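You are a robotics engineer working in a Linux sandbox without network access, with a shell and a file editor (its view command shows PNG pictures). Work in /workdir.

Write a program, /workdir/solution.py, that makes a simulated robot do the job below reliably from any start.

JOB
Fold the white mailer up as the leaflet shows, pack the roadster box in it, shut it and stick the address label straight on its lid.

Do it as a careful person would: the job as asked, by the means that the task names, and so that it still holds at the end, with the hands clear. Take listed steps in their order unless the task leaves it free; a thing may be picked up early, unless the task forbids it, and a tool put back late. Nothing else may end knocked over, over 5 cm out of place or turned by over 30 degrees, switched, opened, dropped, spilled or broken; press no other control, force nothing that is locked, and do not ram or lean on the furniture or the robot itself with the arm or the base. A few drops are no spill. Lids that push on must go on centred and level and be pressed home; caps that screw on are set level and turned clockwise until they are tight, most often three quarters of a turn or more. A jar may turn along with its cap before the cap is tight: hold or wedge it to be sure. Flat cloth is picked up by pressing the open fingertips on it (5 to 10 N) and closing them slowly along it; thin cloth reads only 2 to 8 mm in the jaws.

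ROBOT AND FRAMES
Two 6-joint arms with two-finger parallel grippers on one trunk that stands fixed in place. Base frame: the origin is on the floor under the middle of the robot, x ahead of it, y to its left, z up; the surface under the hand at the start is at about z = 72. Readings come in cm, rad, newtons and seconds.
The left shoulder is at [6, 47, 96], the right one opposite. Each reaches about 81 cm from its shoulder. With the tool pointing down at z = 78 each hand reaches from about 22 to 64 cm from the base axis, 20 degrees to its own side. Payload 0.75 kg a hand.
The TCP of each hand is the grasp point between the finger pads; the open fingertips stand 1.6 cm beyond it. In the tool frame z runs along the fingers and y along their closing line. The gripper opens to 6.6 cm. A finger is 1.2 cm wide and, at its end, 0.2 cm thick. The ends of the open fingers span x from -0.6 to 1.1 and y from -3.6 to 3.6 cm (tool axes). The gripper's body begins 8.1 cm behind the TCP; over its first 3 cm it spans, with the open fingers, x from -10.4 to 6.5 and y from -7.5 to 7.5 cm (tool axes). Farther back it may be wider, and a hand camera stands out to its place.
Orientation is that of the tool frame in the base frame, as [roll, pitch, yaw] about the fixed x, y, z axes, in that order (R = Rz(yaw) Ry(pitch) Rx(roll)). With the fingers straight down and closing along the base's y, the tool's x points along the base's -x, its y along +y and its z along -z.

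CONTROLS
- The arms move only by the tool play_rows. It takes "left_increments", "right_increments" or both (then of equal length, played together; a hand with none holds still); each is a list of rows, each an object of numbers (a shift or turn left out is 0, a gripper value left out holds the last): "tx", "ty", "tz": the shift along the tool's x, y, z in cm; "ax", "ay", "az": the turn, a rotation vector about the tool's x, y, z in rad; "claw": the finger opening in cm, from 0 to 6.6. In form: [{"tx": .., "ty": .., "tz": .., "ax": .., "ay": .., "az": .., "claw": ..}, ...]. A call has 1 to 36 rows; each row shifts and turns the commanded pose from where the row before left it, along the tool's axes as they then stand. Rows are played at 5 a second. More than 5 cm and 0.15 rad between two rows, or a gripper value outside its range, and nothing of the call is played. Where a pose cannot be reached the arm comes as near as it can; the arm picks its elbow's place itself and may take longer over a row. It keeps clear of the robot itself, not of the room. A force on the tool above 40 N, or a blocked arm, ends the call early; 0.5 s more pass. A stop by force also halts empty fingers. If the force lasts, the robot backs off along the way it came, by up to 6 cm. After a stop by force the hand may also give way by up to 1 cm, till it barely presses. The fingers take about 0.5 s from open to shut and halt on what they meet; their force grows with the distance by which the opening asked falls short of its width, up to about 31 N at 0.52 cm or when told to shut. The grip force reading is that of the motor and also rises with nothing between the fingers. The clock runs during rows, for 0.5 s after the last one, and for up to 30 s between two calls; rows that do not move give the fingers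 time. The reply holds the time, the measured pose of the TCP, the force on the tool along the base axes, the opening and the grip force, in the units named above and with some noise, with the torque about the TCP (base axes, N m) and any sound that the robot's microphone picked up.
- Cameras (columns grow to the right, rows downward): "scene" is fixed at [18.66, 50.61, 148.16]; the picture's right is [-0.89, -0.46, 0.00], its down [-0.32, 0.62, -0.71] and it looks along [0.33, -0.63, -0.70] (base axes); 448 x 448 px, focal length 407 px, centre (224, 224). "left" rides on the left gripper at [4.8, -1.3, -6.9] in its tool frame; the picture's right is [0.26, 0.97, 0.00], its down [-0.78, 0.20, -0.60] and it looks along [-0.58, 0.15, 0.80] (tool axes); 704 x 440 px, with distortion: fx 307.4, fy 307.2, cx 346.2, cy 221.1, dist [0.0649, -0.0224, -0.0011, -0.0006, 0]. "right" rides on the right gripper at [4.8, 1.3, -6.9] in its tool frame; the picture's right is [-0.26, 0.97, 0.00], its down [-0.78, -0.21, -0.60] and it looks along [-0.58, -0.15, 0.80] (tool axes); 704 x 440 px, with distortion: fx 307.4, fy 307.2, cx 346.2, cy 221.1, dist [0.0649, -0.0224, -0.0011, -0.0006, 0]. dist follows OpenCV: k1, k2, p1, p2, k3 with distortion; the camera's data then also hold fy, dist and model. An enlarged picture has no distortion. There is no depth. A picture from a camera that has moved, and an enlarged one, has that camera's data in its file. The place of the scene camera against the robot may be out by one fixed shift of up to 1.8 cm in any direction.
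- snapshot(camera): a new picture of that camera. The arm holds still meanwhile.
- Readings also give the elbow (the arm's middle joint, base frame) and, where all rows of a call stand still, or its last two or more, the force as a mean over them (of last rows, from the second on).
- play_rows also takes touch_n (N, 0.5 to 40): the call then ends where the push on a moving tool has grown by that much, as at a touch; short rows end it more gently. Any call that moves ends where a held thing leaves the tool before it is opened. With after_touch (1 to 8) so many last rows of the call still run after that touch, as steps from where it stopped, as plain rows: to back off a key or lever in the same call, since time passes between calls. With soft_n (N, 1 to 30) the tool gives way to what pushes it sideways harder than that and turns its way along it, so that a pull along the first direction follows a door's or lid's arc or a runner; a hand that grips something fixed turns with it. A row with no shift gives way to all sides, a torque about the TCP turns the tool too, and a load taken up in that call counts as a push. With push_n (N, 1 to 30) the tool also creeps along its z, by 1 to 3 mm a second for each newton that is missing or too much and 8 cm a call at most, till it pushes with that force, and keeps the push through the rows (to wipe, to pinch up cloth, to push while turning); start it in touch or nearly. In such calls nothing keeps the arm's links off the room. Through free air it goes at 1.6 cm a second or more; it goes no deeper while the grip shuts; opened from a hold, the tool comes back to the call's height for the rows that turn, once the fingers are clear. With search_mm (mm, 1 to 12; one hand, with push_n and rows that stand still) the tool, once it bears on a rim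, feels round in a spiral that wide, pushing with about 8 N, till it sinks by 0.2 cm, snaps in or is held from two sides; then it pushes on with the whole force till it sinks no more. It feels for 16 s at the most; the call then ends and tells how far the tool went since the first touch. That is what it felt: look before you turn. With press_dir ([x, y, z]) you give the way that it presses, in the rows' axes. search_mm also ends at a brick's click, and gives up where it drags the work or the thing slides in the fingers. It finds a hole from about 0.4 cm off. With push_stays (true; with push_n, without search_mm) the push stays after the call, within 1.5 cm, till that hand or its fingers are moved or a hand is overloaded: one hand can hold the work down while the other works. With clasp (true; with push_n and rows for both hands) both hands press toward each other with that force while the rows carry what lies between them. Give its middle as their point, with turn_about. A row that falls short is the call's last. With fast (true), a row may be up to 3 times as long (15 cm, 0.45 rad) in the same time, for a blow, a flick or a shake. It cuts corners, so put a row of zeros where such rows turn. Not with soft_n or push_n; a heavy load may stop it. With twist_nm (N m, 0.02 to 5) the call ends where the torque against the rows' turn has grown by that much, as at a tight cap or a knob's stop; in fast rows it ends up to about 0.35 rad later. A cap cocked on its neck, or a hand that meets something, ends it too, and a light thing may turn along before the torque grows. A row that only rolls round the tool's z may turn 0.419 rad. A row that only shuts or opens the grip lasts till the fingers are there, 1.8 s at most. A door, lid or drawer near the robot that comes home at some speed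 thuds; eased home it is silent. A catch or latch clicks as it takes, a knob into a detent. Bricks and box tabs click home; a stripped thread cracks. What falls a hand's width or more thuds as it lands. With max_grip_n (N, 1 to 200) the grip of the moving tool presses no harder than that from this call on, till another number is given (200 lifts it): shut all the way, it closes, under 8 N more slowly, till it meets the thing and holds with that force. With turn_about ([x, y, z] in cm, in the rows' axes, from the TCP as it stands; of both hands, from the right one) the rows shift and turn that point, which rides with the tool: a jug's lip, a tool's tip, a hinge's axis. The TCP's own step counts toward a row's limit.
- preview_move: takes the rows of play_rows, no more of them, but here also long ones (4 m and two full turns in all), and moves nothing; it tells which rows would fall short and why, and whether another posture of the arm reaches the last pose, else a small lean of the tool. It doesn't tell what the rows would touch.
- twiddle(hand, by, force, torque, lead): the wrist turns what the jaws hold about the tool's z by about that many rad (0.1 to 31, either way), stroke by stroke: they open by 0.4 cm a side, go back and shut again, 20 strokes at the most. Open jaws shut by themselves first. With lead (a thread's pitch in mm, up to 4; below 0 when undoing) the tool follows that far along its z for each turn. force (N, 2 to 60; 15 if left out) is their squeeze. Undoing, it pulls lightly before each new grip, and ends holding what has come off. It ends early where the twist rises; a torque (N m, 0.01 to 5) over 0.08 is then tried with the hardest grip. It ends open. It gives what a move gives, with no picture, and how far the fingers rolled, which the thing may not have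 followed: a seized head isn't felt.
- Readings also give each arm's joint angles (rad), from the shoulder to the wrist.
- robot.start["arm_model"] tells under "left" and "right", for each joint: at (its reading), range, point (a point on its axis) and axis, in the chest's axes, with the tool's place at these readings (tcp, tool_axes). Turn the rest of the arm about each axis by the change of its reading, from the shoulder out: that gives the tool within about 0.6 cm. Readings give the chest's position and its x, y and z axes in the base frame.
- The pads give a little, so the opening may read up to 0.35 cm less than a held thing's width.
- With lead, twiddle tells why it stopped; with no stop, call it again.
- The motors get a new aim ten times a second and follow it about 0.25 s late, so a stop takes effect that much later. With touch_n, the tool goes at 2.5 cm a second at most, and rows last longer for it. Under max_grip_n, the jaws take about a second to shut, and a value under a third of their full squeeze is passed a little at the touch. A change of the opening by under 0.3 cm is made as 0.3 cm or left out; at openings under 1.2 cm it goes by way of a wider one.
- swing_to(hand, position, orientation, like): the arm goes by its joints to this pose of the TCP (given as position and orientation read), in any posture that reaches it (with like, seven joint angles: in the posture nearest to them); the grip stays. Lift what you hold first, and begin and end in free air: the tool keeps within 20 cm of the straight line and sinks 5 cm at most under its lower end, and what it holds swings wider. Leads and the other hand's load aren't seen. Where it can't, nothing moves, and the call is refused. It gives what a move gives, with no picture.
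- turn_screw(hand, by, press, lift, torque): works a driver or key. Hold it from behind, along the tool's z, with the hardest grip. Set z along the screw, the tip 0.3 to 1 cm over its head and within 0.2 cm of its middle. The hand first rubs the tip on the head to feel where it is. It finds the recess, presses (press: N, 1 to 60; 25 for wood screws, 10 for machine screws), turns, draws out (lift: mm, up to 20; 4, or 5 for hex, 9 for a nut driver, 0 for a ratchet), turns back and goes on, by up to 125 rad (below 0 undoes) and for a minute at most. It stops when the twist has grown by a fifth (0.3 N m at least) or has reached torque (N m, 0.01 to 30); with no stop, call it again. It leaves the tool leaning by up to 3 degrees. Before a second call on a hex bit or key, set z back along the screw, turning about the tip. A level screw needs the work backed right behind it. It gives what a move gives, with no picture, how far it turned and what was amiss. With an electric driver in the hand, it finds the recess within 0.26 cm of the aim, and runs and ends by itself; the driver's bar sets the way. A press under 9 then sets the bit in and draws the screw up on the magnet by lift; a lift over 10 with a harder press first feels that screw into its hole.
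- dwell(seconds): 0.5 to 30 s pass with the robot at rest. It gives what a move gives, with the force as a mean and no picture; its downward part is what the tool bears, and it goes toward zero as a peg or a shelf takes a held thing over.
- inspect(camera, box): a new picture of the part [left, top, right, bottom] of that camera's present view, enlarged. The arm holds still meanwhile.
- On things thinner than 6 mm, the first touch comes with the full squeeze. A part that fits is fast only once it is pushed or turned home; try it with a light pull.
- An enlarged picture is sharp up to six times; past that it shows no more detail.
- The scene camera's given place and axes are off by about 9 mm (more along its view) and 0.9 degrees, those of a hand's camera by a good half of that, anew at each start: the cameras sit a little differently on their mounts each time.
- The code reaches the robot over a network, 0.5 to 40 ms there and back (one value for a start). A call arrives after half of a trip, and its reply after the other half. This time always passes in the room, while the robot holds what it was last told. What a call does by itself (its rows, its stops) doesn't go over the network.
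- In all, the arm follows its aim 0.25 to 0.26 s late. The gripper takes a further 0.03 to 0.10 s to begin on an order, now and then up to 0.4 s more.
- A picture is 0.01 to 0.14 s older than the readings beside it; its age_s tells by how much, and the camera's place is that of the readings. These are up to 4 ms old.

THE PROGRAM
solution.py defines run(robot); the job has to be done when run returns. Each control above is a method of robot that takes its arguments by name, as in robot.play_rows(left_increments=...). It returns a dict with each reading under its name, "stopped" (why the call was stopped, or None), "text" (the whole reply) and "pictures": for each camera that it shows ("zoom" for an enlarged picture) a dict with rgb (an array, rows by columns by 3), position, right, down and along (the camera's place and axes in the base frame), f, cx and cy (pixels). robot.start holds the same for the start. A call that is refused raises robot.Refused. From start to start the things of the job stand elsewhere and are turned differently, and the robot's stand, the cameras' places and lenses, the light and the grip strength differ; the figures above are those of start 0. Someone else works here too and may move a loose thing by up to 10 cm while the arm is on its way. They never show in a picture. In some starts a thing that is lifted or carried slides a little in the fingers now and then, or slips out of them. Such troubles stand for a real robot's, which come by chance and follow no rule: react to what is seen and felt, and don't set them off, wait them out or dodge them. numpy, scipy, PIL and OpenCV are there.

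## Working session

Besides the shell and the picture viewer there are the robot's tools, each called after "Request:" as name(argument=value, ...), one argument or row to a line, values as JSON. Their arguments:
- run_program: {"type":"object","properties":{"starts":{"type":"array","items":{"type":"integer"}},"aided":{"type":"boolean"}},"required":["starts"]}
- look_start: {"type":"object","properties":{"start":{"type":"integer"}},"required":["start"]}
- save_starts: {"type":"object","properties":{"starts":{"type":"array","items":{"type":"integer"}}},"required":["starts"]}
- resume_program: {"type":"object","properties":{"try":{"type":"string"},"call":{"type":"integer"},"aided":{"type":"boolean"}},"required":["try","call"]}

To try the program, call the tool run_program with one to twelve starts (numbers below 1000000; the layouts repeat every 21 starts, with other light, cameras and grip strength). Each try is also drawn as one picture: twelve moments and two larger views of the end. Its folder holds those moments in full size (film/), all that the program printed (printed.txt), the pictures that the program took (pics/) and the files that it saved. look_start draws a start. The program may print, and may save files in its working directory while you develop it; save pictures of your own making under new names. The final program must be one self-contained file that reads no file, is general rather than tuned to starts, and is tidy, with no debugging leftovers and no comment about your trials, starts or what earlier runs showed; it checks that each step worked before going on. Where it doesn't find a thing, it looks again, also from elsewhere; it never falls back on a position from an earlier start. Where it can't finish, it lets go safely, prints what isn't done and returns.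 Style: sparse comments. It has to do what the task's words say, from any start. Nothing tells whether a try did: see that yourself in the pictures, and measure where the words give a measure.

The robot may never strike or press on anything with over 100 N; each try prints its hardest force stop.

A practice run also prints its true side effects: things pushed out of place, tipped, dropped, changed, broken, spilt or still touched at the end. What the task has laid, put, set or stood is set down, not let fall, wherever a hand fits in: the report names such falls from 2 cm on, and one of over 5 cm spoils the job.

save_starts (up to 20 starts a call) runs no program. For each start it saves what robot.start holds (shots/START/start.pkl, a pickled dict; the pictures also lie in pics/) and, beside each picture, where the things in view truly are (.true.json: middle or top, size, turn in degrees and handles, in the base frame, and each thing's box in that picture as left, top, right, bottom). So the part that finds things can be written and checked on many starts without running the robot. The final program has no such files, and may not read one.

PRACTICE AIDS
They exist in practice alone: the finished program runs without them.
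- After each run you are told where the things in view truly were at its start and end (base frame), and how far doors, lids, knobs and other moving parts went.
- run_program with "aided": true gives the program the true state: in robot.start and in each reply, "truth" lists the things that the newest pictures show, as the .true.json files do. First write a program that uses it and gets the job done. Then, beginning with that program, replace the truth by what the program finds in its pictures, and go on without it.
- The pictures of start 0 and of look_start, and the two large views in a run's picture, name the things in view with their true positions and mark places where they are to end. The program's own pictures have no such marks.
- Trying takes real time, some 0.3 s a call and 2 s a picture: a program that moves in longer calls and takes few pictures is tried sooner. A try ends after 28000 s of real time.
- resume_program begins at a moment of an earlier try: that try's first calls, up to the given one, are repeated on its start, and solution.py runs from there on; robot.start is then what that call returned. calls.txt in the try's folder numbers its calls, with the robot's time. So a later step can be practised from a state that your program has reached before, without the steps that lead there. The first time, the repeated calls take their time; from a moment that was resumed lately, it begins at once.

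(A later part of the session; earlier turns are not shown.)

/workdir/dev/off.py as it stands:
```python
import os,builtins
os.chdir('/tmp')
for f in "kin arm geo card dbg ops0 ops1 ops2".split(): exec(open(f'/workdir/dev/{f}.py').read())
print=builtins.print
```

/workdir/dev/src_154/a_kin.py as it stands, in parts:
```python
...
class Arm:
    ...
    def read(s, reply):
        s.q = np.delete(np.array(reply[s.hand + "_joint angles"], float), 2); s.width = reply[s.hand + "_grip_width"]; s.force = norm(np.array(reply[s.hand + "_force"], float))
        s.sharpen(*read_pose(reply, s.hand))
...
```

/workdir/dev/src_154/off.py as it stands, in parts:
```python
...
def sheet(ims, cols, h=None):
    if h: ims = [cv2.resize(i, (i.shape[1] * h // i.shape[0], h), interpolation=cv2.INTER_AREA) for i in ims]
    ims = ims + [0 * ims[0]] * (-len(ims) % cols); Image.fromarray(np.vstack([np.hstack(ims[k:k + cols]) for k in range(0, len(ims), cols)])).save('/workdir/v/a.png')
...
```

```bash
cd /workdir/src; cat b_rig.py; cat a_kin.py
```

```text
class Rig:
    """Moves both arms. A waypoint is (place, axes, opening, force); what is left out stays, except the force."""
    def __init__(s, robot):
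        s.robot = robot; s.height = 0; s.heard = ""
        s.arm = {hand: Arm(hand, robot.start) for hand in SIDE}
    def call(s, name, **arguments):
        try: reply = getattr(s.robot, name)(**arguments)
        except s.robot.Refused as refusal: raise Refusal(str(refusal)) from None
        for arm in s.arm.values():
            arm.read(reply)
            if reply["stopped"]: arm.ordered = arm.q
        s.heard += reply["text"]
        return reply
    def dwell(s, seconds): s.call("dwell", seconds=seconds)
    def spread(s, paths, speed):
        """Cuts the legs of the paths into steps of equal time; also tells to which leg each step belongs."""
        now = {hand: (*s.arm[hand].goal, s.arm[hand].claw, s.arm[hand].push) for hand in paths}
        steps = {hand: [] for hand in paths}; legs = []
        for leg in range(max(map(len, paths.values()))):
            then = {}; count = 1
            for hand, path in paths.items():
                given = [*path[min(leg, len(path) - 1)], None, None, None]
                then[hand] = [old if new is None else new for old, new in zip([*now[hand][:3], ZERO], given)]
                (p0, R0, _, f0), (p1, R1, _, f1) = now[hand], then[hand]
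                need = max(5 * norm(p1 - p0) / speed, np.degrees(norm(rotvec(R0.T @ R1))) / min(5.5, .8 * speed), norm(f1 - f0) / max(4, speed))
                count = max(count, int(np.ceil(need - 1e-6)))
            for hand in paths:
                (p0, R0, w0, f0), (p1, R1, w1, f1) = now[hand], then[hand]; turn = rotvec(R0.T @ R1)
                steps[hand] += [(p0 + (p1 - p0) * k, R0 @ rot(turn * k), w0 + (w1 - w0) * k, f0 + (f1 - f0) * k) for k in np.arange(1, count + 1) / count]
            now = then; legs += [leg] * count
        return steps, legs
    def lead(s, arm, steps):
        """The commands that make a soft arm follow these steps with their forces, and its state after them."""
        q, run, preload = arm.wanted, arm.run, arm.preload; ahead = arm.ordered - q - preload
        orders = [(*forward(arm.hand, arm.ordered), arm.claw)]
        for p, R, claw, force in steps:
            new = arm.solve(p, R, q)
            if new is None or leeway(new) < 0: raise Trouble(f"the {arm.hand} hand cannot reach {p.round()}")
            load = jacobian(arm.hand, new + arm.errors[:6]).T @ force / STIFFNESS
            step = new - q + (load - preload) * (np.abs(load) > np.abs(preload)); q, preload = new, load
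            run = np.where(step * run < -1e-12, step, run + step)
            ahead = ahead + np.clip(-arm.lag(q, run) - ahead, -.03, .03) * np.clip(np.abs(run) / .003, 0, 1)
            orders.append((*forward(arm.hand, q + ahead + preload), claw))
        return orders, dict(wanted=q, ordered=q + ahead + preload, run=run, goal=(p, R), claw=claw, push=force, preload=preload)
    def move(s, paths, speed=5., wait=0, free=False, carry=False, **options):
        steps, legs = s.spread(paths, speed); legs += legs[-1:] * wait
        plans = {hand: s.lead(s.arm[hand], steps[hand] + steps[hand][-1:] * wait) for hand in paths}
        rows = {hand: [] for hand in paths}; leg_of_row = []; short = []
        for i, leg in enumerate(legs):
            changes = {}
            for hand, (orders, _) in plans.items():
                (p0, R0, _), (p1, R1, claw) = orders[i:i + 2]; changes[hand] = R0.T @ (p1 - p0), rotvec(R0.T @ R1), np.clip(claw, 0, OPEN)
            count = 1 + int(max(max(norm(shift) / 4.8, norm(turn) / .14) for shift, turn, _ in changes.values())); leg_of_row += [leg] * count
            for hand, (shift, turn, claw) in changes.items():
                rows[hand] += [row(*rot(-turn * k / count) @ shift / count, *turn / count, claw) for k in range(count)]
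        for first in range(0, len(leg_of_row), 36):
            reply = s.call("play_rows", **{hand + "_increments": rows[hand][first:first + 36] for hand in rows}, **options); why = reply["stopped"]
            if why and not carry and "left the tool" in why:
                at = re.search(r"row (\d+)", why); leg = leg_of_row[min(first + (int(at[1]) - 1 if at else 0), len(leg_of_row) - 1)]
                s.take_up(paths)
                return s.move({hand: path[min(leg, len(path) - 1):] for hand, path in paths.items()}, speed, wait, free, **options)
            short += map(float, re.findall(r"short by ([\d.]+) cm", reply["text"]))
            if why or max(short, default=0) > 1.5: raise Trouble(why or "a pose was out of reach")
        for hand, (_, state) in plans.items():
            arm = s.arm[hand]; vars(arm).update(state)
            if norm(arm.pose()[0] - arm.goal[0]) > (1.5 if free else 3.5): raise Trouble(f"the {hand} hand did not get there")
            if free and not short: arm.learn()
        if short: s.take_up(paths)
    def take_up(s, moving):
        """A stop resets both arms' commands, so a hand that was holding has to press again."""
        for hand, arm in s.arm.items():
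            goal, push = arm.goal, arm.push; s.sync(hand)
            if hand not in moving and push.any(): s.move({hand: [(*goal, None, push)]})
    def touch(s, hand, way, most, force=3., speed=1.5):
        """Moves straight on till the tool meets something, and tells whether it did."""
        arm = s.arm[hand]; R = forward(hand, arm.ordered)[1]; count = int(np.ceil(5 * most / speed))
        why = s.call("play_rows", **{hand + "_increments": [row(*R.T @ way * most / count)] * count}, touch_n=force)["stopped"]
        if why and "as was asked" not in why: raise Trouble(why)
        s.sync(hand)
        return bool(why)
    def jaws(s, hand, claw, rows=1, **options):
        s.arm[hand].claw = claw
        if s.call("play_rows", **{hand + "_increments": [dict(claw=claw)] * rows}, **options)["stopped"]: s.take_up([hand])
    def swing(s, hand, q, splits=2):
        arm = s.arm[hand]; run = q - arm.q; ordered = q - arm.lag(q, run); p, R = forward(hand, ordered)
        try: reply = s.call("swing_to", hand=hand, position=p.tolist(), orientation=Rotation.from_matrix(R).as_euler("xyz").tolist(), like=np.insert(ordered, 2, 0).tolist())
        except Refusal:
            if not splits: raise
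            s.swing(hand, (q + arm.q) / 2, splits - 1)
            return s.swing(hand, q, splits - 1)
        if "left the tool" in (reply["stopped"] or ""): return s.swing(hand, q, splits)
        if reply["stopped"]: raise Trouble(reply["stopped"])
        arm.settle(q, ordered, run)
    def sync(s, hand):
        """Makes the pose that the hand has got to the one it is to keep."""
        arm = s.arm[hand]
        try: s.swing(hand, arm.q, 0)
        except Refusal: arm.settle(arm.q, arm.ordered, np.zeros(6))
    def aloft(s, hand, q):
        """The posture above this one in which the wrist can turn without sweeping anything."""
        arm = s.arm[hand]; p, R = arm.pose(q); wrist = p - (HAND + TIP[2]) * R[:, 2] - shoulder(hand)
        rise = max(0, max(10, s.height + 2) - wrist[2]); flat = wrist * [1, 1, 0]
        shift = rise * UP - flat * max(0, 1 - np.sqrt(57 ** 2 - (wrist[2] + rise) ** 2) / norm(flat)) * (rise > 0)
        for k in np.linspace(0, 1, 9)[1:]:
            new = arm.solve(p + k * shift, R, q)
            if new is not None: q = np.clip(new, LIMITS[0] + .05, LIMITS[1] - .05)
        return q
    def travel(s, hand, q, claw=None):
        """Up, over by the joints, and down."""
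        arm = s.arm[hand]; here = s.aloft(hand, arm.q); there = s.aloft(hand, q)
        def straight(q):
            try: s.swing(hand, q, 0)
            except Refusal: s.move({hand: [arm.pose(q)]}, 15)
        if norm(arm.pose(here)[0] - arm.pose()[0]) > 2: straight(here)
        lower = norm(arm.pose(there)[0] - arm.pose(q)[0]) > 2; s.swing(hand, there if lower else q)
        if claw is not None and abs(claw - arm.claw) > .05: s.jaws(hand, claw, max_grip_n=200)
        if lower: straight(q)
    def goto(s, hand, path, speed=10, then=()):
        """Travels to the first waypoint, in a posture that also suits those after it, and follows the path."""
        arm = s.arm[hand]; cost, q = arm.posture([*path, *then])
        if q is None or leeway(q) < 0 or cost > 60: raise Trouble(f"the {hand} hand cannot reach {path[-1][0].round()}")
        s.travel(hand, q, path[0][2]); arm.goal = path[0][:2]
        if path[1:]: s.move({hand: path[1:]}, speed, free=True)
    def home(s, *hands):
        for hand in hands: s.goto(hand, [(np.array([26, -38 * SIDE[hand], 95.]), DOWN, None)])
    def leave(s, hand, back=6, up=0):
        p, R = s.arm[hand].goal; p = p - R[:, 2] * back
        s.move({hand: [(p,), (p + up * UP,)]}, 15)
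    def bear(s, hand, force):
        """Presses down, less where the joints' friction brings the reading near the force limit."""
        arm = s.arm[hand]; s.sync(hand); s.move({hand: [(*arm.goal, None, -force * UP)]}, 4)
        if arm.force > 29: s.move({hand: [(*arm.goal, None, -max(12, force + 29 - arm.force) * UP)]}, 4)
    def let_go(s, hand, back, up=0, opening=4):
        s.move({hand: [s.arm[hand].pose()]}, 8); s.jaws(hand, opening, max_grip_n=200); s.leave(hand, back, up)
    def room(s, hand, q):
        """How far the open hand is from the other arm, the robot's platform and the things on the table."""
        other = s.arm[OTHER[hand]]; own = np.vstack(hand_parts(*s.arm[hand].pose(q), OPEN))[::5]
        leaflet = np.maximum(58 - own[:, 0], own[:, 2] - 100).min()
        return min(cdist(own, np.vstack(other.parts(other.q, other.claw))[::3]).min() - 3, off_platform(own), leaflet, own[:, 2].min() - TABLE - max(8, s.height))
    def watch(s, hand, target, toward, by, far=30, roll=None):
        """Takes a picture of a place, from as near to the asked direction as the arm can get."""
        arm = s.arm[hand]; sight = arm.mount[1] @ [0, -sin(14), cos(14)]; options = []
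        for swerve, tip, turn, more in grid([0, -25, 25], [0, -12, 12], np.arange(0, 360, 30), [0, 5]):
            back = slant(by + tip, toward + swerve); R = tool(back, slant(90, turn)) @ tool(-sight, U).T
            cost, q = arm.posture([(target + (far + more) * back - R @ arm.mount[0], R)])
            if q is None or leeway(q) < .1: continue
            cost += np.abs(q - arm.q)[3:].sum() / 2 if roll is None else 6 * abs(q[5] - roll)
            options.append((cost + abs(swerve) * sin(by) / 5 + abs(tip) / 5 + more / 2, q))
        for _, q in sorted(options, key=lambda option: option[0]):
            if s.room(hand, q) > 1.5:
                s.travel(hand, q, OPEN)
                return s.picture(hand)
        if far > 40: raise Trouble(f"the {hand} hand finds no place to look from")
        return s.watch(hand, target, toward, .7 * by, far + 4, roll)
    def picture(s, hand):
        arm = s.arm[hand]; picture = s.robot.snapshot(camera=hand)["pictures"][hand]; R = camera_axes(picture) @ arm.mount[1].T
        arm.sharpen(picture["position"] - R @ (arm.mount[0] + TIP), R)
        return View(s, hand, picture)
def row(*values): return dict(zip(("tx", "ty", "tz", "ax", "ay", "az", "claw"), map(float, values)))
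"""Folds a mailer from its flat blank, packs the roadster box in it, shuts it and labels it.

Lengths are in cm, forces in N, joint angles in rad and all other angles in degrees.
"""
import re
from contextlib import suppress
import cv2
import numpy as np
from scipy.ndimage import map_coordinates
from scipy.optimize import least_squares
from scipy.spatial.distance import cdist
from scipy.spatial.transform import Rotation

"#Geometry"
U, V, UP = np.eye(3)
ZERO = np.zeros(3)
TABLE = 72.0
def cos(a): return np.cos(np.radians(a))
def sin(a): return np.sin(np.radians(a))
def rx(a): c, n = cos(a), sin(a); return np.array([[1, 0, 0], [0, c, -n], [0, n, c]])
def ry(a): c, n = cos(a), sin(a); return np.array([[c, 0, n], [0, 1, 0], [-n, 0, c]])
def rz(a): c, n = cos(a), sin(a); return np.array([[c, -n, 0], [n, c, 0], [0, 0, 1]])
def rot(vector): return cv2.Rodrigues(np.array(vector, float))[0]
def rotvec(R): return Rotation.from_matrix(R).as_rotvec()
def norm(v): return np.linalg.norm(v, axis=-1)
def unit(v): return np.array(v, float) / norm(v)[..., None]
def wrap(a, period=2 * np.pi): return (a + period / 2) % period - period / 2
def slant(by, toward): return np.array([sin(by) * cos(toward), sin(by) * sin(toward), cos(by)])
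def grid(*axes): return np.stack(np.meshgrid(*axes, indexing="ij"), -1).reshape(-1, len(axes))
def block(low, high, step=1.5): return grid(*[np.linspace(a, b, int((b - a) / step) + 2) for a, b in zip(low, high)])
def turned(p, R, centre, axis, angle): Q = rot(axis * np.radians(angle)); return Q @ (p - centre) + centre, Q @ R
def tool(back, camera):
    """Tool axes from the way toward the wrist and the side on which the camera rides."""
    z = -unit(back); x = unit(camera - z * np.dot(camera, z))
    return np.column_stack([x, np.cross(z, x), z])
def lean(by, toward):
    """A tool that leans toward an azimuth with its camera underneath."""
    return tool(slant(by, toward), slant(90, toward))
DOWN = tool(UP, -U)

"#The arms"
SIDE = {"left": -1, "right": 1}
OTHER = {"left": "right", "right": "left"}
UPPER, BEND, FORE, HAND = np.hypot(30, 5.955), np.arctan2(5.955, 30), 30.0, 20.0
FLANGE = ry(-90) @ DOWN
TIP = np.array([0.25, 0, 1.6])
OPEN = 6.6
LIMITS = np.array([[-3.05, -1.81, .04, -3.05, -1.83, -3.05], [3.05, 1.22, 3.1, 3.05, 2.19, 3.05]])
STIFFNESS = np.array([170, 330, 300, 35, 100, 35])
HOUSING = [block([-2.3, -7.5, -10.5], [2.3, 7.5, -8.3]), block([-3.2, -4, -12.7], [3.2, 4, -8.3]), block([3, -3, -11], [6.3, 3, -7.5]), block([-11.2, -2.5, -14.7], [-3, 2.5, -10.7]), block([-3.5, -3.5, -23], [3.5, 3.5, -12.7])]
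def finger(side, opening, depth=8.4):
    """Points on one wedge-shaped finger, in tool axes from the middle between the tips."""
    back, x, outer = grid(np.arange(0, depth, .15), [-1, 0, 1], [0, 1]).T
    y = opening / 2 + np.where(outer, np.minimum(.2 + .42 * back, 2.5), .085 * back)
    return np.column_stack([x * np.minimum(.6 + .33 * back, 2.7), side * y, -back])
def hand_parts(p, R, opening): return [part @ R.T + p for part in [finger(-1, opening)[::5], finger(1, opening)[::5], *HOUSING]]
CORNERS = np.vstack([grid(*zip(part[0], part[-1])) for part in HOUSING])
def off_platform(points):
    """How far points are from the robot's own platform."""
    return np.maximum(points[:, 0] - 18.5, points[:, 2] - 84).min()
def shoulder(hand): return np.array([6, -47 * SIDE[hand], 96.0])
def links(hand, q):
    """A point on each joint's axis, the axes, and the tool's axes."""
    side = SIDE[hand]; d = np.degrees(q)
    Z = rz(side * d[0]); A = Z @ ry(d[1] + d[2] - 90); B = A @ rx(side * d[3]); D = B @ ry(d[4])
    top = shoulder(hand); elbow = top + UPPER * Z @ [np.sin(q[1] + BEND), 0, np.cos(q[1] + BEND)]; wrist = elbow + FORE * A[:, 0]
    axes = np.array([side * Z[:, 2], Z[:, 1], Z[:, 1], side * A[:, 0], B[:, 1], side * D[:, 0]])
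    return np.array([top, top, elbow, wrist, wrist, wrist]), axes, D @ rx(side * d[5]) @ FLANGE
def forward(hand, q):
    at, _, R = links(hand, q)
    return at[5] + HAND * R[:, 2], R
def inverse(hand, p, R, near):
    side = SIDE[hand]; wrist = p - HAND * R[:, 2] - shoulder(hand); far = norm(wrist)
    if not 5 < far < UPPER + FORE - .05: return None
    yaw = np.arctan2(wrist[1], wrist[0]); rise = np.arcsin(wrist[2] / far)
    lift = np.pi / 2 - rise - BEND - np.arccos((UPPER ** 2 + far ** 2 - FORE ** 2) / (2 * UPPER * far))
    pitch = np.arccos((FORE ** 2 + far ** 2 - UPPER ** 2) / (2 * FORE * far)) - rise
    W = (rz(np.degrees(yaw)) @ ry(np.degrees(pitch))).T @ R @ FLANGE.T; found = []
    for k in (1, -1):
        q = np.array([side * yaw, lift, pitch + np.pi / 2 - lift, side * np.arctan2(k * W[1, 0], -k * W[2, 0]), k * np.arccos(np.clip(W[0, 0], -1, 1)), side * np.arctan2(k * W[0, 1], k * W[0, 2])])
        q[3::2] = near[3::2] + wrap(q[3::2] - near[3::2]); found.append(q)
    return min(found, key=lambda q: np.abs(q - near).sum())
def jacobian(hand, q):
    at, axes, R = links(hand, q)
    return np.cross(axes, at[5] + R @ (TIP + HAND * UP) - at).T / 100
def leeway(q): return min((q - LIMITS[0]).min(), (LIMITS[1] - q).min())
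def read_pose(reply, hand): return np.array(reply[hand + "_position"], float), Rotation.from_euler("xyz", reply[hand + "_orientation"]).as_matrix()
def camera_axes(picture): return Rotation.from_matrix(np.column_stack([picture[k] for k in ("right", "down", "along")])).as_matrix()
class Trouble(Exception):
    """A step cannot go on as planned."""
class Refusal(Trouble):
    """The robot would not make a move."""
class Arm:
    """One arm's readings, commands and calibration. Its poses are those of the middle between the fingertips."""
    def __init__(s, hand, start):
        s.hand = hand; s.errors = np.zeros(18); s.learnt = np.zeros((2, 6))
        p, R = read_pose(start, hand); picture = start["pictures"][hand]
        s.mount = R.T @ (picture["position"] - p) - TIP, R.T @ camera_axes(picture)
        s.read(start); s.claw = min(s.width, OPEN); s.settle(s.q, s.q, np.zeros(6))
    def read(s, reply):
        s.q = np.delete(np.array(reply[s.hand + "_joint angles"], float), 2); s.width = reply[s.hand + "_grip_width"]; s.force = norm(np.array(reply[s.hand + "_force"], float))
        s.sharpen(*read_pose(reply, s.hand))
    def sharpen(s, p, R):
        """The tool's pose is read more finely than the joints."""
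        q = inverse(s.hand, p, R, s.q)
        if q is not None and np.abs(q - s.q).max() < .02: s.q = q
    def settle(s, wanted, ordered, run):
        s.wanted, s.ordered, s.run = wanted, ordered, run
        s.goal, s.push, s.preload = s.pose(wanted), ZERO, np.zeros(6)
    def lag(s, q, run):
        """How far gravity and friction leave each joint from its command after it has run that way."""
        at, axes, R = links(s.hand, q); weights = ((.75, at[2], 2), (.4, at[3], 3), (.9, at[5] + R @ [-1, 0, 7], 6))
        load = -.0981 * sum(mass * np.cross(axes, p - at)[:, 2] * (np.arange(6) < joints) for mass, p, joints in weights)
        sag = load * [0, .185, .11, .35, .38, .3]; band = np.abs(load) * [0, .1, .045, 0, 0, 0] + [.18, .5, .35, .1, .28, .15]
        return np.where(run > 0, np.radians(sag - band) + s.learnt[0], np.radians(sag + band) + s.learnt[1])
    def learn(s):
        miss = np.clip(s.q - s.ordered - s.lag(s.q, s.run), -.015, .015)
        s.learnt += .3 * miss * [s.run > .012, s.run < -.012]
    def foot(s):
        B = rot(s.errors[9:12]); middle = np.array([35, 0, TABLE])
        return B, middle - B @ middle + s.errors[6:9]
    def pose(s, q=None):
        p, R = forward(s.hand, (s.q if q is None else q) + s.errors[:6]); B, t = s.foot()
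        return B @ (p + R @ TIP) + t, B @ R
    def camera(s, q):
        p, R = s.pose(q)
        return p + R @ (s.mount[0] + s.errors[12:15]), R @ rot(s.errors[15:]) @ s.mount[1]
    def solve(s, p, R, near):
        B, t = s.foot(); q = inverse(s.hand, B.T @ (p - R @ TIP - t), B.T @ R, near + s.errors[:6])
        return None if q is None else q - s.errors[:6]
    def parts(s, q, opening):
        at = links(s.hand, q + s.errors[:6])[0]; cube = block([-3.5] * 3, [3.5] * 3, 8)
        return hand_parts(*s.pose(q), opening) + [np.vstack([cube + p for p in np.linspace(a, b, 8)]) for a, b in (at[1:3], at[2:4])]
    def posture(s, poses):
        """How awkward it is to follow these poses, and the best joint angles to begin with."""
        best = np.inf, None; first = s.solve(*poses[0][:2], np.zeros(6))
        if first is None: return best
        crowding = 5 * max(0, 1.5 - min(off_platform(CORNERS @ R.T + p) for p, R, *_ in poses))
        crowding += max(0, 19 - min(norm((p - (HAND + TIP[2]) * R[:, 2] - shoulder(s.hand))[:2]) for p, R, *_ in poses))
        for q in (first, wrap(first * [1, 1, 1, 1, -1, 1] + [0, 0, 0, np.pi, 0, np.pi])):
            Q = [q]; bend = q[4]
            for p, R, *_ in poses:
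                Q.append(s.solve(p, R, Q[-1]))
                if Q[-1] is None: return best
            Q = np.array(Q[1:]); twist = np.abs(Q).max(0); jump = np.abs(np.diff(Q[:, 3], prepend=Q[0, 3])).max()
            cost = crowding + 1.2 * twist[3] + .3 * twist[5] + 1.5 * (bend < 0) + 100 * max(0, .15 - leeway(Q)) + 3 * max(0, jump - .6) + 12 * max(0, .6 - Q[:, 2].min())
            if cost < best[0]: best = cost, Q[0]
        return best
```

```bash
cd /workdir/src; cat z_dev.py; cat mk.sh; cat off.py; ls ../runs/160_start43 ../runs/160_start43/film; sed -n 466,480p ../runs/160_start43/calls.txt | cut -c1-300
```

```text
import pickle, time as _time, traceback, sys
np.set_printoptions(precision=2, suppress=True, linewidth=200)
_log = open("log.txt", "w", buffering=1)
def log(*a): print(*a, file=_log)
LEVEL = ("x", "y", "yaw")
TRUE = {"front": "front wall", "back": "back wall", "lid": "lid", "flap": "tuck flap"}
for _h in SIDE: TRUE |= {f"{_h} {a}": f"{_h} {b}" for a, b in (("front ear", "front ear"), ("back ear", "back ear"), ("wing", "lid wing"), ("outer", "outer wall"), ("top", "wall top"), ("inner", "inner wall"))}
def short(n): return n if n in ("x", "y", "yaw", "lid", "flap") else "".join(w[0] for w in n.split()).upper()
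class Count:
    def __init__(s, robot): s.r = robot; s.n = 0; s.start = robot.start; s.Refused = robot.Refused; s.T = {}; s.fresh = set(); s.t = 0; s.note(robot.start)
    def note(s, r):
        new = {t["name"]: t for t in r.get("truth", [])}; s.T.update(new); s.fresh = set(new); s.t = r.get("t", s.t)
    def __getattr__(s, k):
        def call(**kw):
            try: r = getattr(s.r, k)(**kw)
            except s.Refused as e: log("  ! refused", k, str(e)[:150]); raise
            s.n += 1; s.note(r)
            t = [l for l in r["text"].split("\n") if l and "stops so far" not in l and "joints allow" not in l and not re.match(r"(t|(left_|right_|chest|truth|scene|zoom|left|right)[a-z_ ]*):", l)]
            if t and k not in ("inspect", "snapshot") and "as was asked" not in t[0]: log("  !", s.n, " ".join(t).replace("; the commanded pose is now the measured one", "")[:170])
            return r
        return call
class D: job = robot = None; views = []; offset = ZERO, 0.; stage = ""; notes = []; last = {}
def true_state(raw=False):
    T = D.robot.T
    if "white mailer" not in T: return {}
    m = T["white mailer"]; out = dict(x=m["centre"][0], y=m["centre"][1], yaw=m["yaw"])
    if not raw: out = mine(out)
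    return out | {k: T["white mailer " + v]["now"] for k, v in TRUE.items() if "white mailer " + v in T}
def mine(pose):
    t, a = D.offset; x, y, _ = rz(a) @ [pose["x"], pose["y"], 0] + t
    return dict(x=x, y=y, yaw=pose["yaw"] + a)
def arms(): return {h: pickle.loads(pickle.dumps(a)) for h, a in D.job.arm.items()}
def plain(a): return dict(vars(a))
_picture = Rig.picture
def picture(s, hand):
    v = _picture(s, hand); v.index = D.robot.n
    D.views.append(dict(n=D.robot.n, stage=D.stage, hand=hand, arms={h: pickle.loads(pickle.dumps(plain(a))) for h, a in s.arm.items()}, lens={k: x for k, x in v.lens.items() if k != "rgb"},
                        png=cv2.imencode(".png", v.lens["rgb"])[1], T=dict(D.robot.T), fresh=set(D.robot.fresh), state=dict(D.job.state), true=true_state(), offset=D.offset))
    return v
Rig.picture = picture
_calibrate = calibrate
def calibrate(arms, layouts):
    t0 = _time.process_time(); left = _calibrate(arms, layouts); T = true_state(True); S = layouts[-1][0]
    if T: D.offset = np.array([S["x"] - T["x"], S["y"] - T["y"], 0]), 0.
    log("  calibrate", left.round(1), "off", D.offset[0][:2], "yaw", round(S["yaw"] - T.get("yaw", 0), 1), f"{_time.process_time() - t0:.1f}s")
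    return left
_sight = Job.sight
def sight(s, hand, *where):
    ok = _sight(s, hand, *where)
    if not ok: log("  no sighting", hand, where, D.robot.n)
    return ok
Job.sight = sight
def diff(S, T): return " ".join(f"{short(k)}={T[k]:.{1 if k in 'xy' else 0}f}{S[k] - T[k]:+.{2 if k in 'xy' else 1 if k == 'yaw' else 0}f}" for k in T if k in LEVEL or abs(S[k] - T[k]) > 3)
_fit_mailer = fit_mailer
def fit_mailer(state, views, unsure, others, reach):
    t0 = _time.process_time(); out, share = _fit_mailer(state, views, unsure, others, reach); t0 = _time.process_time() - t0
    T = true_state(); D.notes.append(dict(views=[v.index for v in views], state=dict(state), doubts=unsure, others=others, reach=reach, out=dict(out), share=share, true=T, stage=D.stage))
    log(f"  fit {views[-1].index} r{reach} {share:.2f}", diff(out, T) if T else "", "|", " ".join(f"{short(k)}={x:.{1 if k in LEVEL else 0}f}" for k, x in out.items() if k in unsure or k in LEVEL and not T))
    return out, share
_withdraw = Job.withdraw
def withdraw(s):
    e = sys.exc_info()
    if e[1]:
        log("TROUBLE", D.robot.n, " < ".join(f.name for f in traceback.extract_tb(e[2])[:0:-1] if f.name not in ("g", "move", "<lambda>", "both", "call")), repr(e[1])[:150]); [at(h) for h in SIDE]; shot("trouble")
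        if not RETRY: raise SystemError("no retry")
    _withdraw(s)
Job.withdraw = withdraw
_find_box = find_box
def find_box(view, *a):
    out = _find_box(view, *a); b = D.robot.T.get("roadster box")
    if b: T = mine(dict(x=b["centre"][0], y=b["centre"][1], yaw=b["yaw"])); log(f"  box {view.index} true {T['x']:.1f} {T['y']:.1f} z{b['centre'][2] - 72:.1f} {T['yaw']:.0f}", out and f"{out['x'] - T['x']:+.1f} {out['y'] - T['y']:+.1f} {wrap(out['yaw'] - T['yaw'], 180):+.0f}")
    return out
def watched(cls, name):
    f = getattr(cls, name)
    def g(s, *a, **k):
        if name in ("roll", "sweep", "fold_wing", "pry_ear", "take_box"): mark("_".join([name] + [str(x) for x in a[:1] if isinstance(x, (str, int))]))
        out = f(s, *a, **k); shot(" ".join([name] + [str(x) for x in a[:2] if isinstance(x, (str, int))])); return out
    g.__name__ = name; setattr(cls, name, g)
_carry = Job.carry
def carry(s, path, speed):
    try: _carry(s, path, speed)
    finally:
        D.robot.snapshot(camera="left"); b = D.robot.T.get("roadster box")
        if b: log("  carried", np.array(b["centre"]) + D.offset[0] - s.arm["left"].pose()[0], "w", s.arm["left"].width, changes())
Job.carry = carry
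for _n in "drag pry_ear lever_wall pinch hold_back hold_side fold_ear sweep roll take_box overfold hold_flap fold_wing".split(): watched(Job, _n)
def shot(tag, w=70):
    if not SHOTS: return
    sc = D.scene; d = np.array([D.job.state["x"], D.job.state["y"], 76]) - sc["position"]; c = np.clip(np.array([d @ sc["right"], d @ sc["down"]]) / (d @ sc["along"]) * sc["f"] + 224, w, 448 - w)
    im = np.ascontiguousarray(D.robot.inspect(camera="scene", box=[int(c[0] - w), int(c[1] - w), int(c[0] + w), int(c[1] + w)])["pictures"]["zoom"]["rgb"]).copy()
    cv2.putText(im, f"{D.robot.n} {tag}", (5, 20), 0, .7, (255, 255, 0), 2); cv2.imwrite(f"d{D.robot.n:04d}.png", im[..., ::-1])
    log(f"  [{D.robot.n}] {tag}:", changes())
def at(hand, tag=""):
    m = D.job.frame(hand); a = D.job.arm[hand]; p = m.local(a.pose()[0]); log("   ", tag, hand[0], "tip", p, "err", p - m.local(a.goal[0]), "w", a.width)
_move = Rig.move
def move(s, paths, *a, **k):
    try: _move(s, paths, *a, **k)
    finally:
        if TRACE:
            f = sys._getframe(1)
            while f.f_code.co_name in ("move", "both", "goto", "g"): f = f.f_back
            out = []
            for h in paths:
                m = D.job.frame(h); arm = s.arm[h]; p = m.local(arm.pose()[0]); out.append(f"{h[0]} {p.round(1)} e{(p - m.local(arm.goal[0])).round(1)} w{arm.width:.1f}")
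            if any(x in f.f_code.co_name for x in TRACE.split(",")) or TRACE == "1": log(f"     {D.robot.n} {f.f_code.co_name}", re.sub(r"\[ +", "[", re.sub(" +", " ", " | ".join(out))), changes(), foot(list(paths)[0]) if f.f_code.co_name == "lock" else "")
Rig.move = move
def foot(h):
    T = true_state(); a = [T.get(f"{h} {k}", 0) for k in ("outer", "top", "inner")]; return f"<{a[0]:.1f} {a[1]:.1f} {8.83 + 4.8 * cos(a[0]) + .68 * cos(a[0] + a[1]) + 4.6 * cos(sum(a)):.2f} c{D.job.arm[h].claw:.2f} w{D.job.arm[h].width:.2f}>"
def tilt():
    T = D.robot.T; z = [T["white mailer " + k]["centre"][2] - h if "white mailer " + k in D.robot.fresh else np.nan for k, h in (("front wall", 74.5), ("left outer wall", 74.6), ("right outer wall", 74.6))]
    return " tilt" + str(np.round(z, 1)) if np.nanmax(z + [0]) > .15 and D.stage in ("left_wing", "right_wing", "shut", "pack") else ""
def changes(): return changed() + tilt()
def changed():
    T = true_state(); out = " ".join(f"{short(k)}={x:.{1 if k in 'xy' else 0}f}" for k, x in T.items() if abs(x - D.last.get(k, 0)) > (.15 if k in "xy" else .9))
    D.last = {k: x if abs(x - D.last.get(k, 0)) > (.15 if k in "xy" else .9) else D.last.get(k, 0) for k, x in T.items()}; return out
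def freeze(job):
    layouts = [(pose, [(x[0].hand, *x[1:]) for x in sightings]) for pose, sightings in job.layouts]
    return pickle.dumps(dict(job={k: x for k, x in vars(job).items() if k not in ("rig", "arm", "layouts")}, layouts=layouts, rig={k: x for k, x in vars(job.rig).items() if k not in ("robot", "arm", "heard")},
                             arms={h: plain(a) for h, a in job.arm.items()}, n=D.robot.n, T=D.robot.T, offset=D.offset, scene=D.scene))
def thaw(job, blob):
    m = pickle.loads(blob); vars(job).update(m["job"]); vars(job.rig).update(m["rig"])
    for h, a in job.arm.items(): vars(a).update(m["arms"][h])
    job.layouts = [(pose, [(job.arm[x[0]], *x[1:]) for x in sightings]) for pose, sightings in m["layouts"]]
    D.robot.n, D.robot.T, D.offset, D.scene = m["n"], m["T"], m["offset"], m["scene"]
def mark(key):
    if key not in D.marks: D.marks[key] = dict(key=key, n=D.robot.n, blob=freeze(D.job), lenses=D.lenses); pickle.dump(D.marks, open("marks.pkl", "wb"))
def label_truth():
    T = D.robot.T
    if "address label" not in T or "white mailer" not in T: return ""
    L = T["address label"]; S = true_state(True); p = Frame(S, "right").local(np.array(L["centre"], float))
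    return f"u {p[0]:.2f} v {p[1]:.2f} z {p[2]:.2f} yaw {wrap(L['yaw'] - S['yaw'], 360):.0f} lid {S['lid']:.0f} flap {S['flap']:.0f}"
def run(robot):
    global RESUME, DO
    if RESUME: RESUME = RESUME[min(RESUME, key=lambda t: abs(t - robot.start["t"]))]; D.stage = "left_wing"
    if "###" in DO: DO = DO.split("###")[RESUME["i"]].strip()
    D.robot = Count(robot); t0 = _time.time(); marks = D.marks = {}
    if RESUME: robot.start["pictures"] = robot.start.get("pictures") or {}; D.robot.start = dict(robot.start, pictures=RESUME["lenses"])
    job = D.job = Job(D.robot); lenses = D.lenses = {h: {k: x for k, x in p.items() if k != "rgb"} for h, p in D.robot.start["pictures"].items()}; D.scene = lenses["scene"]
    if RESUME: thaw(job, RESUME["blob"])
    try:
        first = RESUME and RESUME["key"]
        if DO: names = dict(globals(), s=job, THEN=None); exec(DO, names); first = names["THEN"] or "never"
        for name, step in STEPS + EXTRA:
            key = step.__name__
            if first and key != first: continue
            first = None; mark(key)
            log(f"== {key} @{D.robot.n} sim {D.robot.t:.0f} real {_time.time() - t0:.0f} cpu {_time.process_time():.0f}"); D.stage = key
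            if key == UNTIL: break
            if not job.attempt(step): raise SystemError('gave up')
        D.robot.snapshot(camera="scene"); log("  label", label_truth())
        log(f"== end @{D.robot.n} sim {D.robot.t:.0f} real {_time.time() - t0:.0f} cpu {_time.process_time():.0f}")
    except Exception:
        log("STOPPED", " < ".join(f"{f.name}:{f.lineno}" for f in traceback.extract_tb(sys.exc_info()[2])[:0:-1]), repr(sys.exc_info()[1]))
        try:
            for h in SIDE: at(h)
            shot("stop")
            for h in SIDE: job.rig.picture(h)
        except Exception as e: log(repr(e))
    finally: pickle.dump(D.views, open("views.pkl", "wb")); pickle.dump(D.notes, open("notes.pkl", "wb"))
EXTRA = []
#!/bin/bash
# usage: [FROM=run:key] [UNTIL=key] [SHOTS=1] [RETRY=1] mk.sh [extra files]
cd /workdir/src; cat [a-f]_*.py z_dev.py "$@" > ../solution.py
python3 - <<'P'
import os,glob,pickle,base64
f=os.environ.get("FROM"); e=os.environ.get
if f:
    M={}
    for i,f in enumerate(f.split(",")):
        n,name=f.split(":"); n,_,k=n.partition("_"); d=glob.glob(f"/workdir/runs/{int(n):03d}_start{k or '*'}")[0]; m=pickle.load(open(d+"/marks.pkl","rb"))[name]
        when=[float(l.split()[1]) for l in open(d+"/calls.txt") if l.split()[0]==str(m["n"])][0]; M[when]=m|dict(i=i); print("try",os.path.basename(d),"call",m["n"],when)
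    t=f"RESUME = pickle.loads(__import__('base64').b64decode({base64.b64encode(pickle.dumps(M))!r}))\n"
else: t="RESUME = None\n"
open("/workdir/solution.py","a").write(t+f"UNTIL = {e('UNTIL')!r}; SHOTS = {int(e('SHOTS',1))}; RETRY = {int(e("RETRY",1))}; CHEAT = {int(e('CHEAT',0))}; TRACE = {e('TRACE','')!r}; DO = {e('DO','')!r}\n")
P
python3 -m py_compile ../solution.py
import glob, pickle, json, time, sys, os
from PIL import Image
for _f in sorted(glob.glob('/workdir/src/[a-f]_*.py')): exec(compile(open(_f).read(), _f, 'exec'))
np.set_printoptions(precision=2, suppress=True, linewidth=200)
class Dummy:
    def __init__(s, st): s.start = st
def draw(view, shape, state, z=1, col=(255, 0, 0), im=None):
    if im is None: im = cv2.resize(np.uint8(255 * (view.rgb / 255) ** .7 * np.where(view.free, 1, .6)[..., None] + np.where(view.free, 0, 1)[..., None] * [0, 0, 60]), None, fx=z, fy=z, interpolation=cv2.INTER_CUBIC)
    P, T = shape.edges(state); w = shape.shown(state, view.eye)
    for p, k in zip(view.project(P[w > 0]), w[w > 0]): cv2.circle(im, tuple(np.int32(((p + .5) * z - .5) * 16)), 10, col if k > .55 else (0, 255, 255), -1, cv2.LINE_AA, 4)
    return im
def sheet(ims, cols, h=None):
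    if h: ims = [cv2.resize(i, (i.shape[1] * h // i.shape[0], h), interpolation=cv2.INTER_AREA) for i in ims]
    ims = ims + [0 * ims[0]] * (-len(ims) % cols); Image.fromarray(np.vstack([np.hstack(ims[k:k + cols]) for k in range(0, len(ims), cols)])).save('/workdir/v/a.png')
def rundir(n=None):
    ds = sorted(glob.glob('/workdir/runs/*'), key=os.path.getmtime)
    return ds[-1] if n is None else glob.glob(f'/workdir/runs/{n:03d}_*' if isinstance(n, int) else f'/workdir/runs/{n}')[0]
def records(n=None): return pickle.load(open(rundir(n) + '/views.pkl', 'rb'))
def load(r):
    rig = Dummy(None); rig.arm = {}
    for h, d in r['arms'].items(): a = rig.arm[h] = Arm.__new__(Arm); vars(a).update(d)
    return View(rig, r['hand'], r['lens'] | dict(rgb=cv2.imdecode(r['png'], 1)))
def tagged(im, t): im = np.ascontiguousarray(im); cv2.putText(im, t, (5, 20), 0, .7, (255, 255, 0), 2); return im
def raw(r): return tagged(cv2.imdecode(r['png'], 1), f"{r['n']} {r['hand'][0]} {r['stage']}")
def job_at(run, key):
    """A job with the state of a mark; its rig only records waypoints."""
    m = pickle.loads(pickle.load(open(glob.glob(f'/workdir/runs/{run}')[0] + '/marks.pkl', 'rb'))[key]['blob'])
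    s = Job.__new__(Job); vars(s).update(m['job']); s.rig = Rig.__new__(Rig); vars(s.rig).update(m['rig']); s.rig.arm = s.arm = {}; s.rig.heard = ''
    for h, d in m['arms'].items(): a = s.arm[h] = Arm.__new__(Arm); vars(a).update(d)
    return s
def joints(arm, path, flip=False):
    q = arm.solve(*path[0][:2], np.zeros(6))
    if q is None: return None
    if flip: q = wrap(q * [1, 1, 1, 1, -1, 1] + [0, 0, 0, np.pi, 0, np.pi])
    out = []
    for p, R, *_ in path:
        q = arm.solve(p, R, q); out.append(q)
        if q is None: return None
    return np.array(out)
../runs/160_start43:
calls.txt
d0024.png
d0049.png
d0121.png
d0129.png
d0137.png
d0170.png
d0178.png
d0185.png
d0193.png
d0204.png
d0235.png
d0239.png
d0256.png
d0264.png
d0282.png
d0323.png
d0361.png
d0365.png
d0382.png
d0390.png
d0408.png
d0436.png
d0474.png
d0551.png
d0629.png
d0707.png
d0785.png
d0863.png
d0876.png
film
film.png
log.txt
marks.pkl
notes.pkl
pics
printed.txt
solution.py
views.pkl

../runs/160_start43/film:
00_0s.png
01_36s.png
02_90s.png
03_129s.png
04_207s.png
05_290s.png
06_461s.png
07_629s.png
08_777s.png
09_910s.png
10_1124s.png
11_1257s.png
466 706.7 s snapshot
467 709.7 s swing_to
468 710.8 s swing_to
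469 710.8 s snapshot
470 712.3 s swing_to
471 713.4 s swing_to
472 713.4 s snapshot
473 715.5 s play_rows
474 715.6 s inspect
475 716.4 s swing_to
476 717.3 s play_rows
477 718.1 s swing_to
478 719.6 s play_rows
479 720.6 s swing_to
480 722.8 s swing_to
```

```bash
cd /workdir/src; sed -n 493,510p ../runs/160_start43/calls.txt | cut -c1-300; ls ../runs/160_start43/pics | head; python3 - <<'P'
exec(open('off.py').read())
d='/workdir/runs/160_start43/film/'
import glob
ims=[np.array(Image.open(f).convert('RGB')) for f in sorted(glob.glob(d+'*'))[8:12]]
print([i.shape for i in ims])
sheet(ims,2,500)
P
```

```text
493 733.9 s snapshot
494 737.0 s swing_to
495 739.0 s swing_to
496 739.1 s snapshot
497 741.1 s swing_to
498 742.3 s play_rows
499 743.5 s swing_to
500 744.8 s play_rows
501 749.0 s play_rows
502 750.3 s swing_to
503 752.6 s swing_to
504 753.7 s play_rows
505 754.6 s swing_to
506 754.6 s snapshot
507 755.7 s swing_to
508 757.9 s swing_to
509 759.0 s play_rows
510 760.2 s swing_to
000_left.json
000_left.png
000_right.json
000_right.png
000_scene.json
000_scene.png
005_left.json
005_left.png
007_left.json
007_left.png
[(400, 640, 3), (400, 640, 3), (400, 640, 3), (400, 640, 3)]
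```

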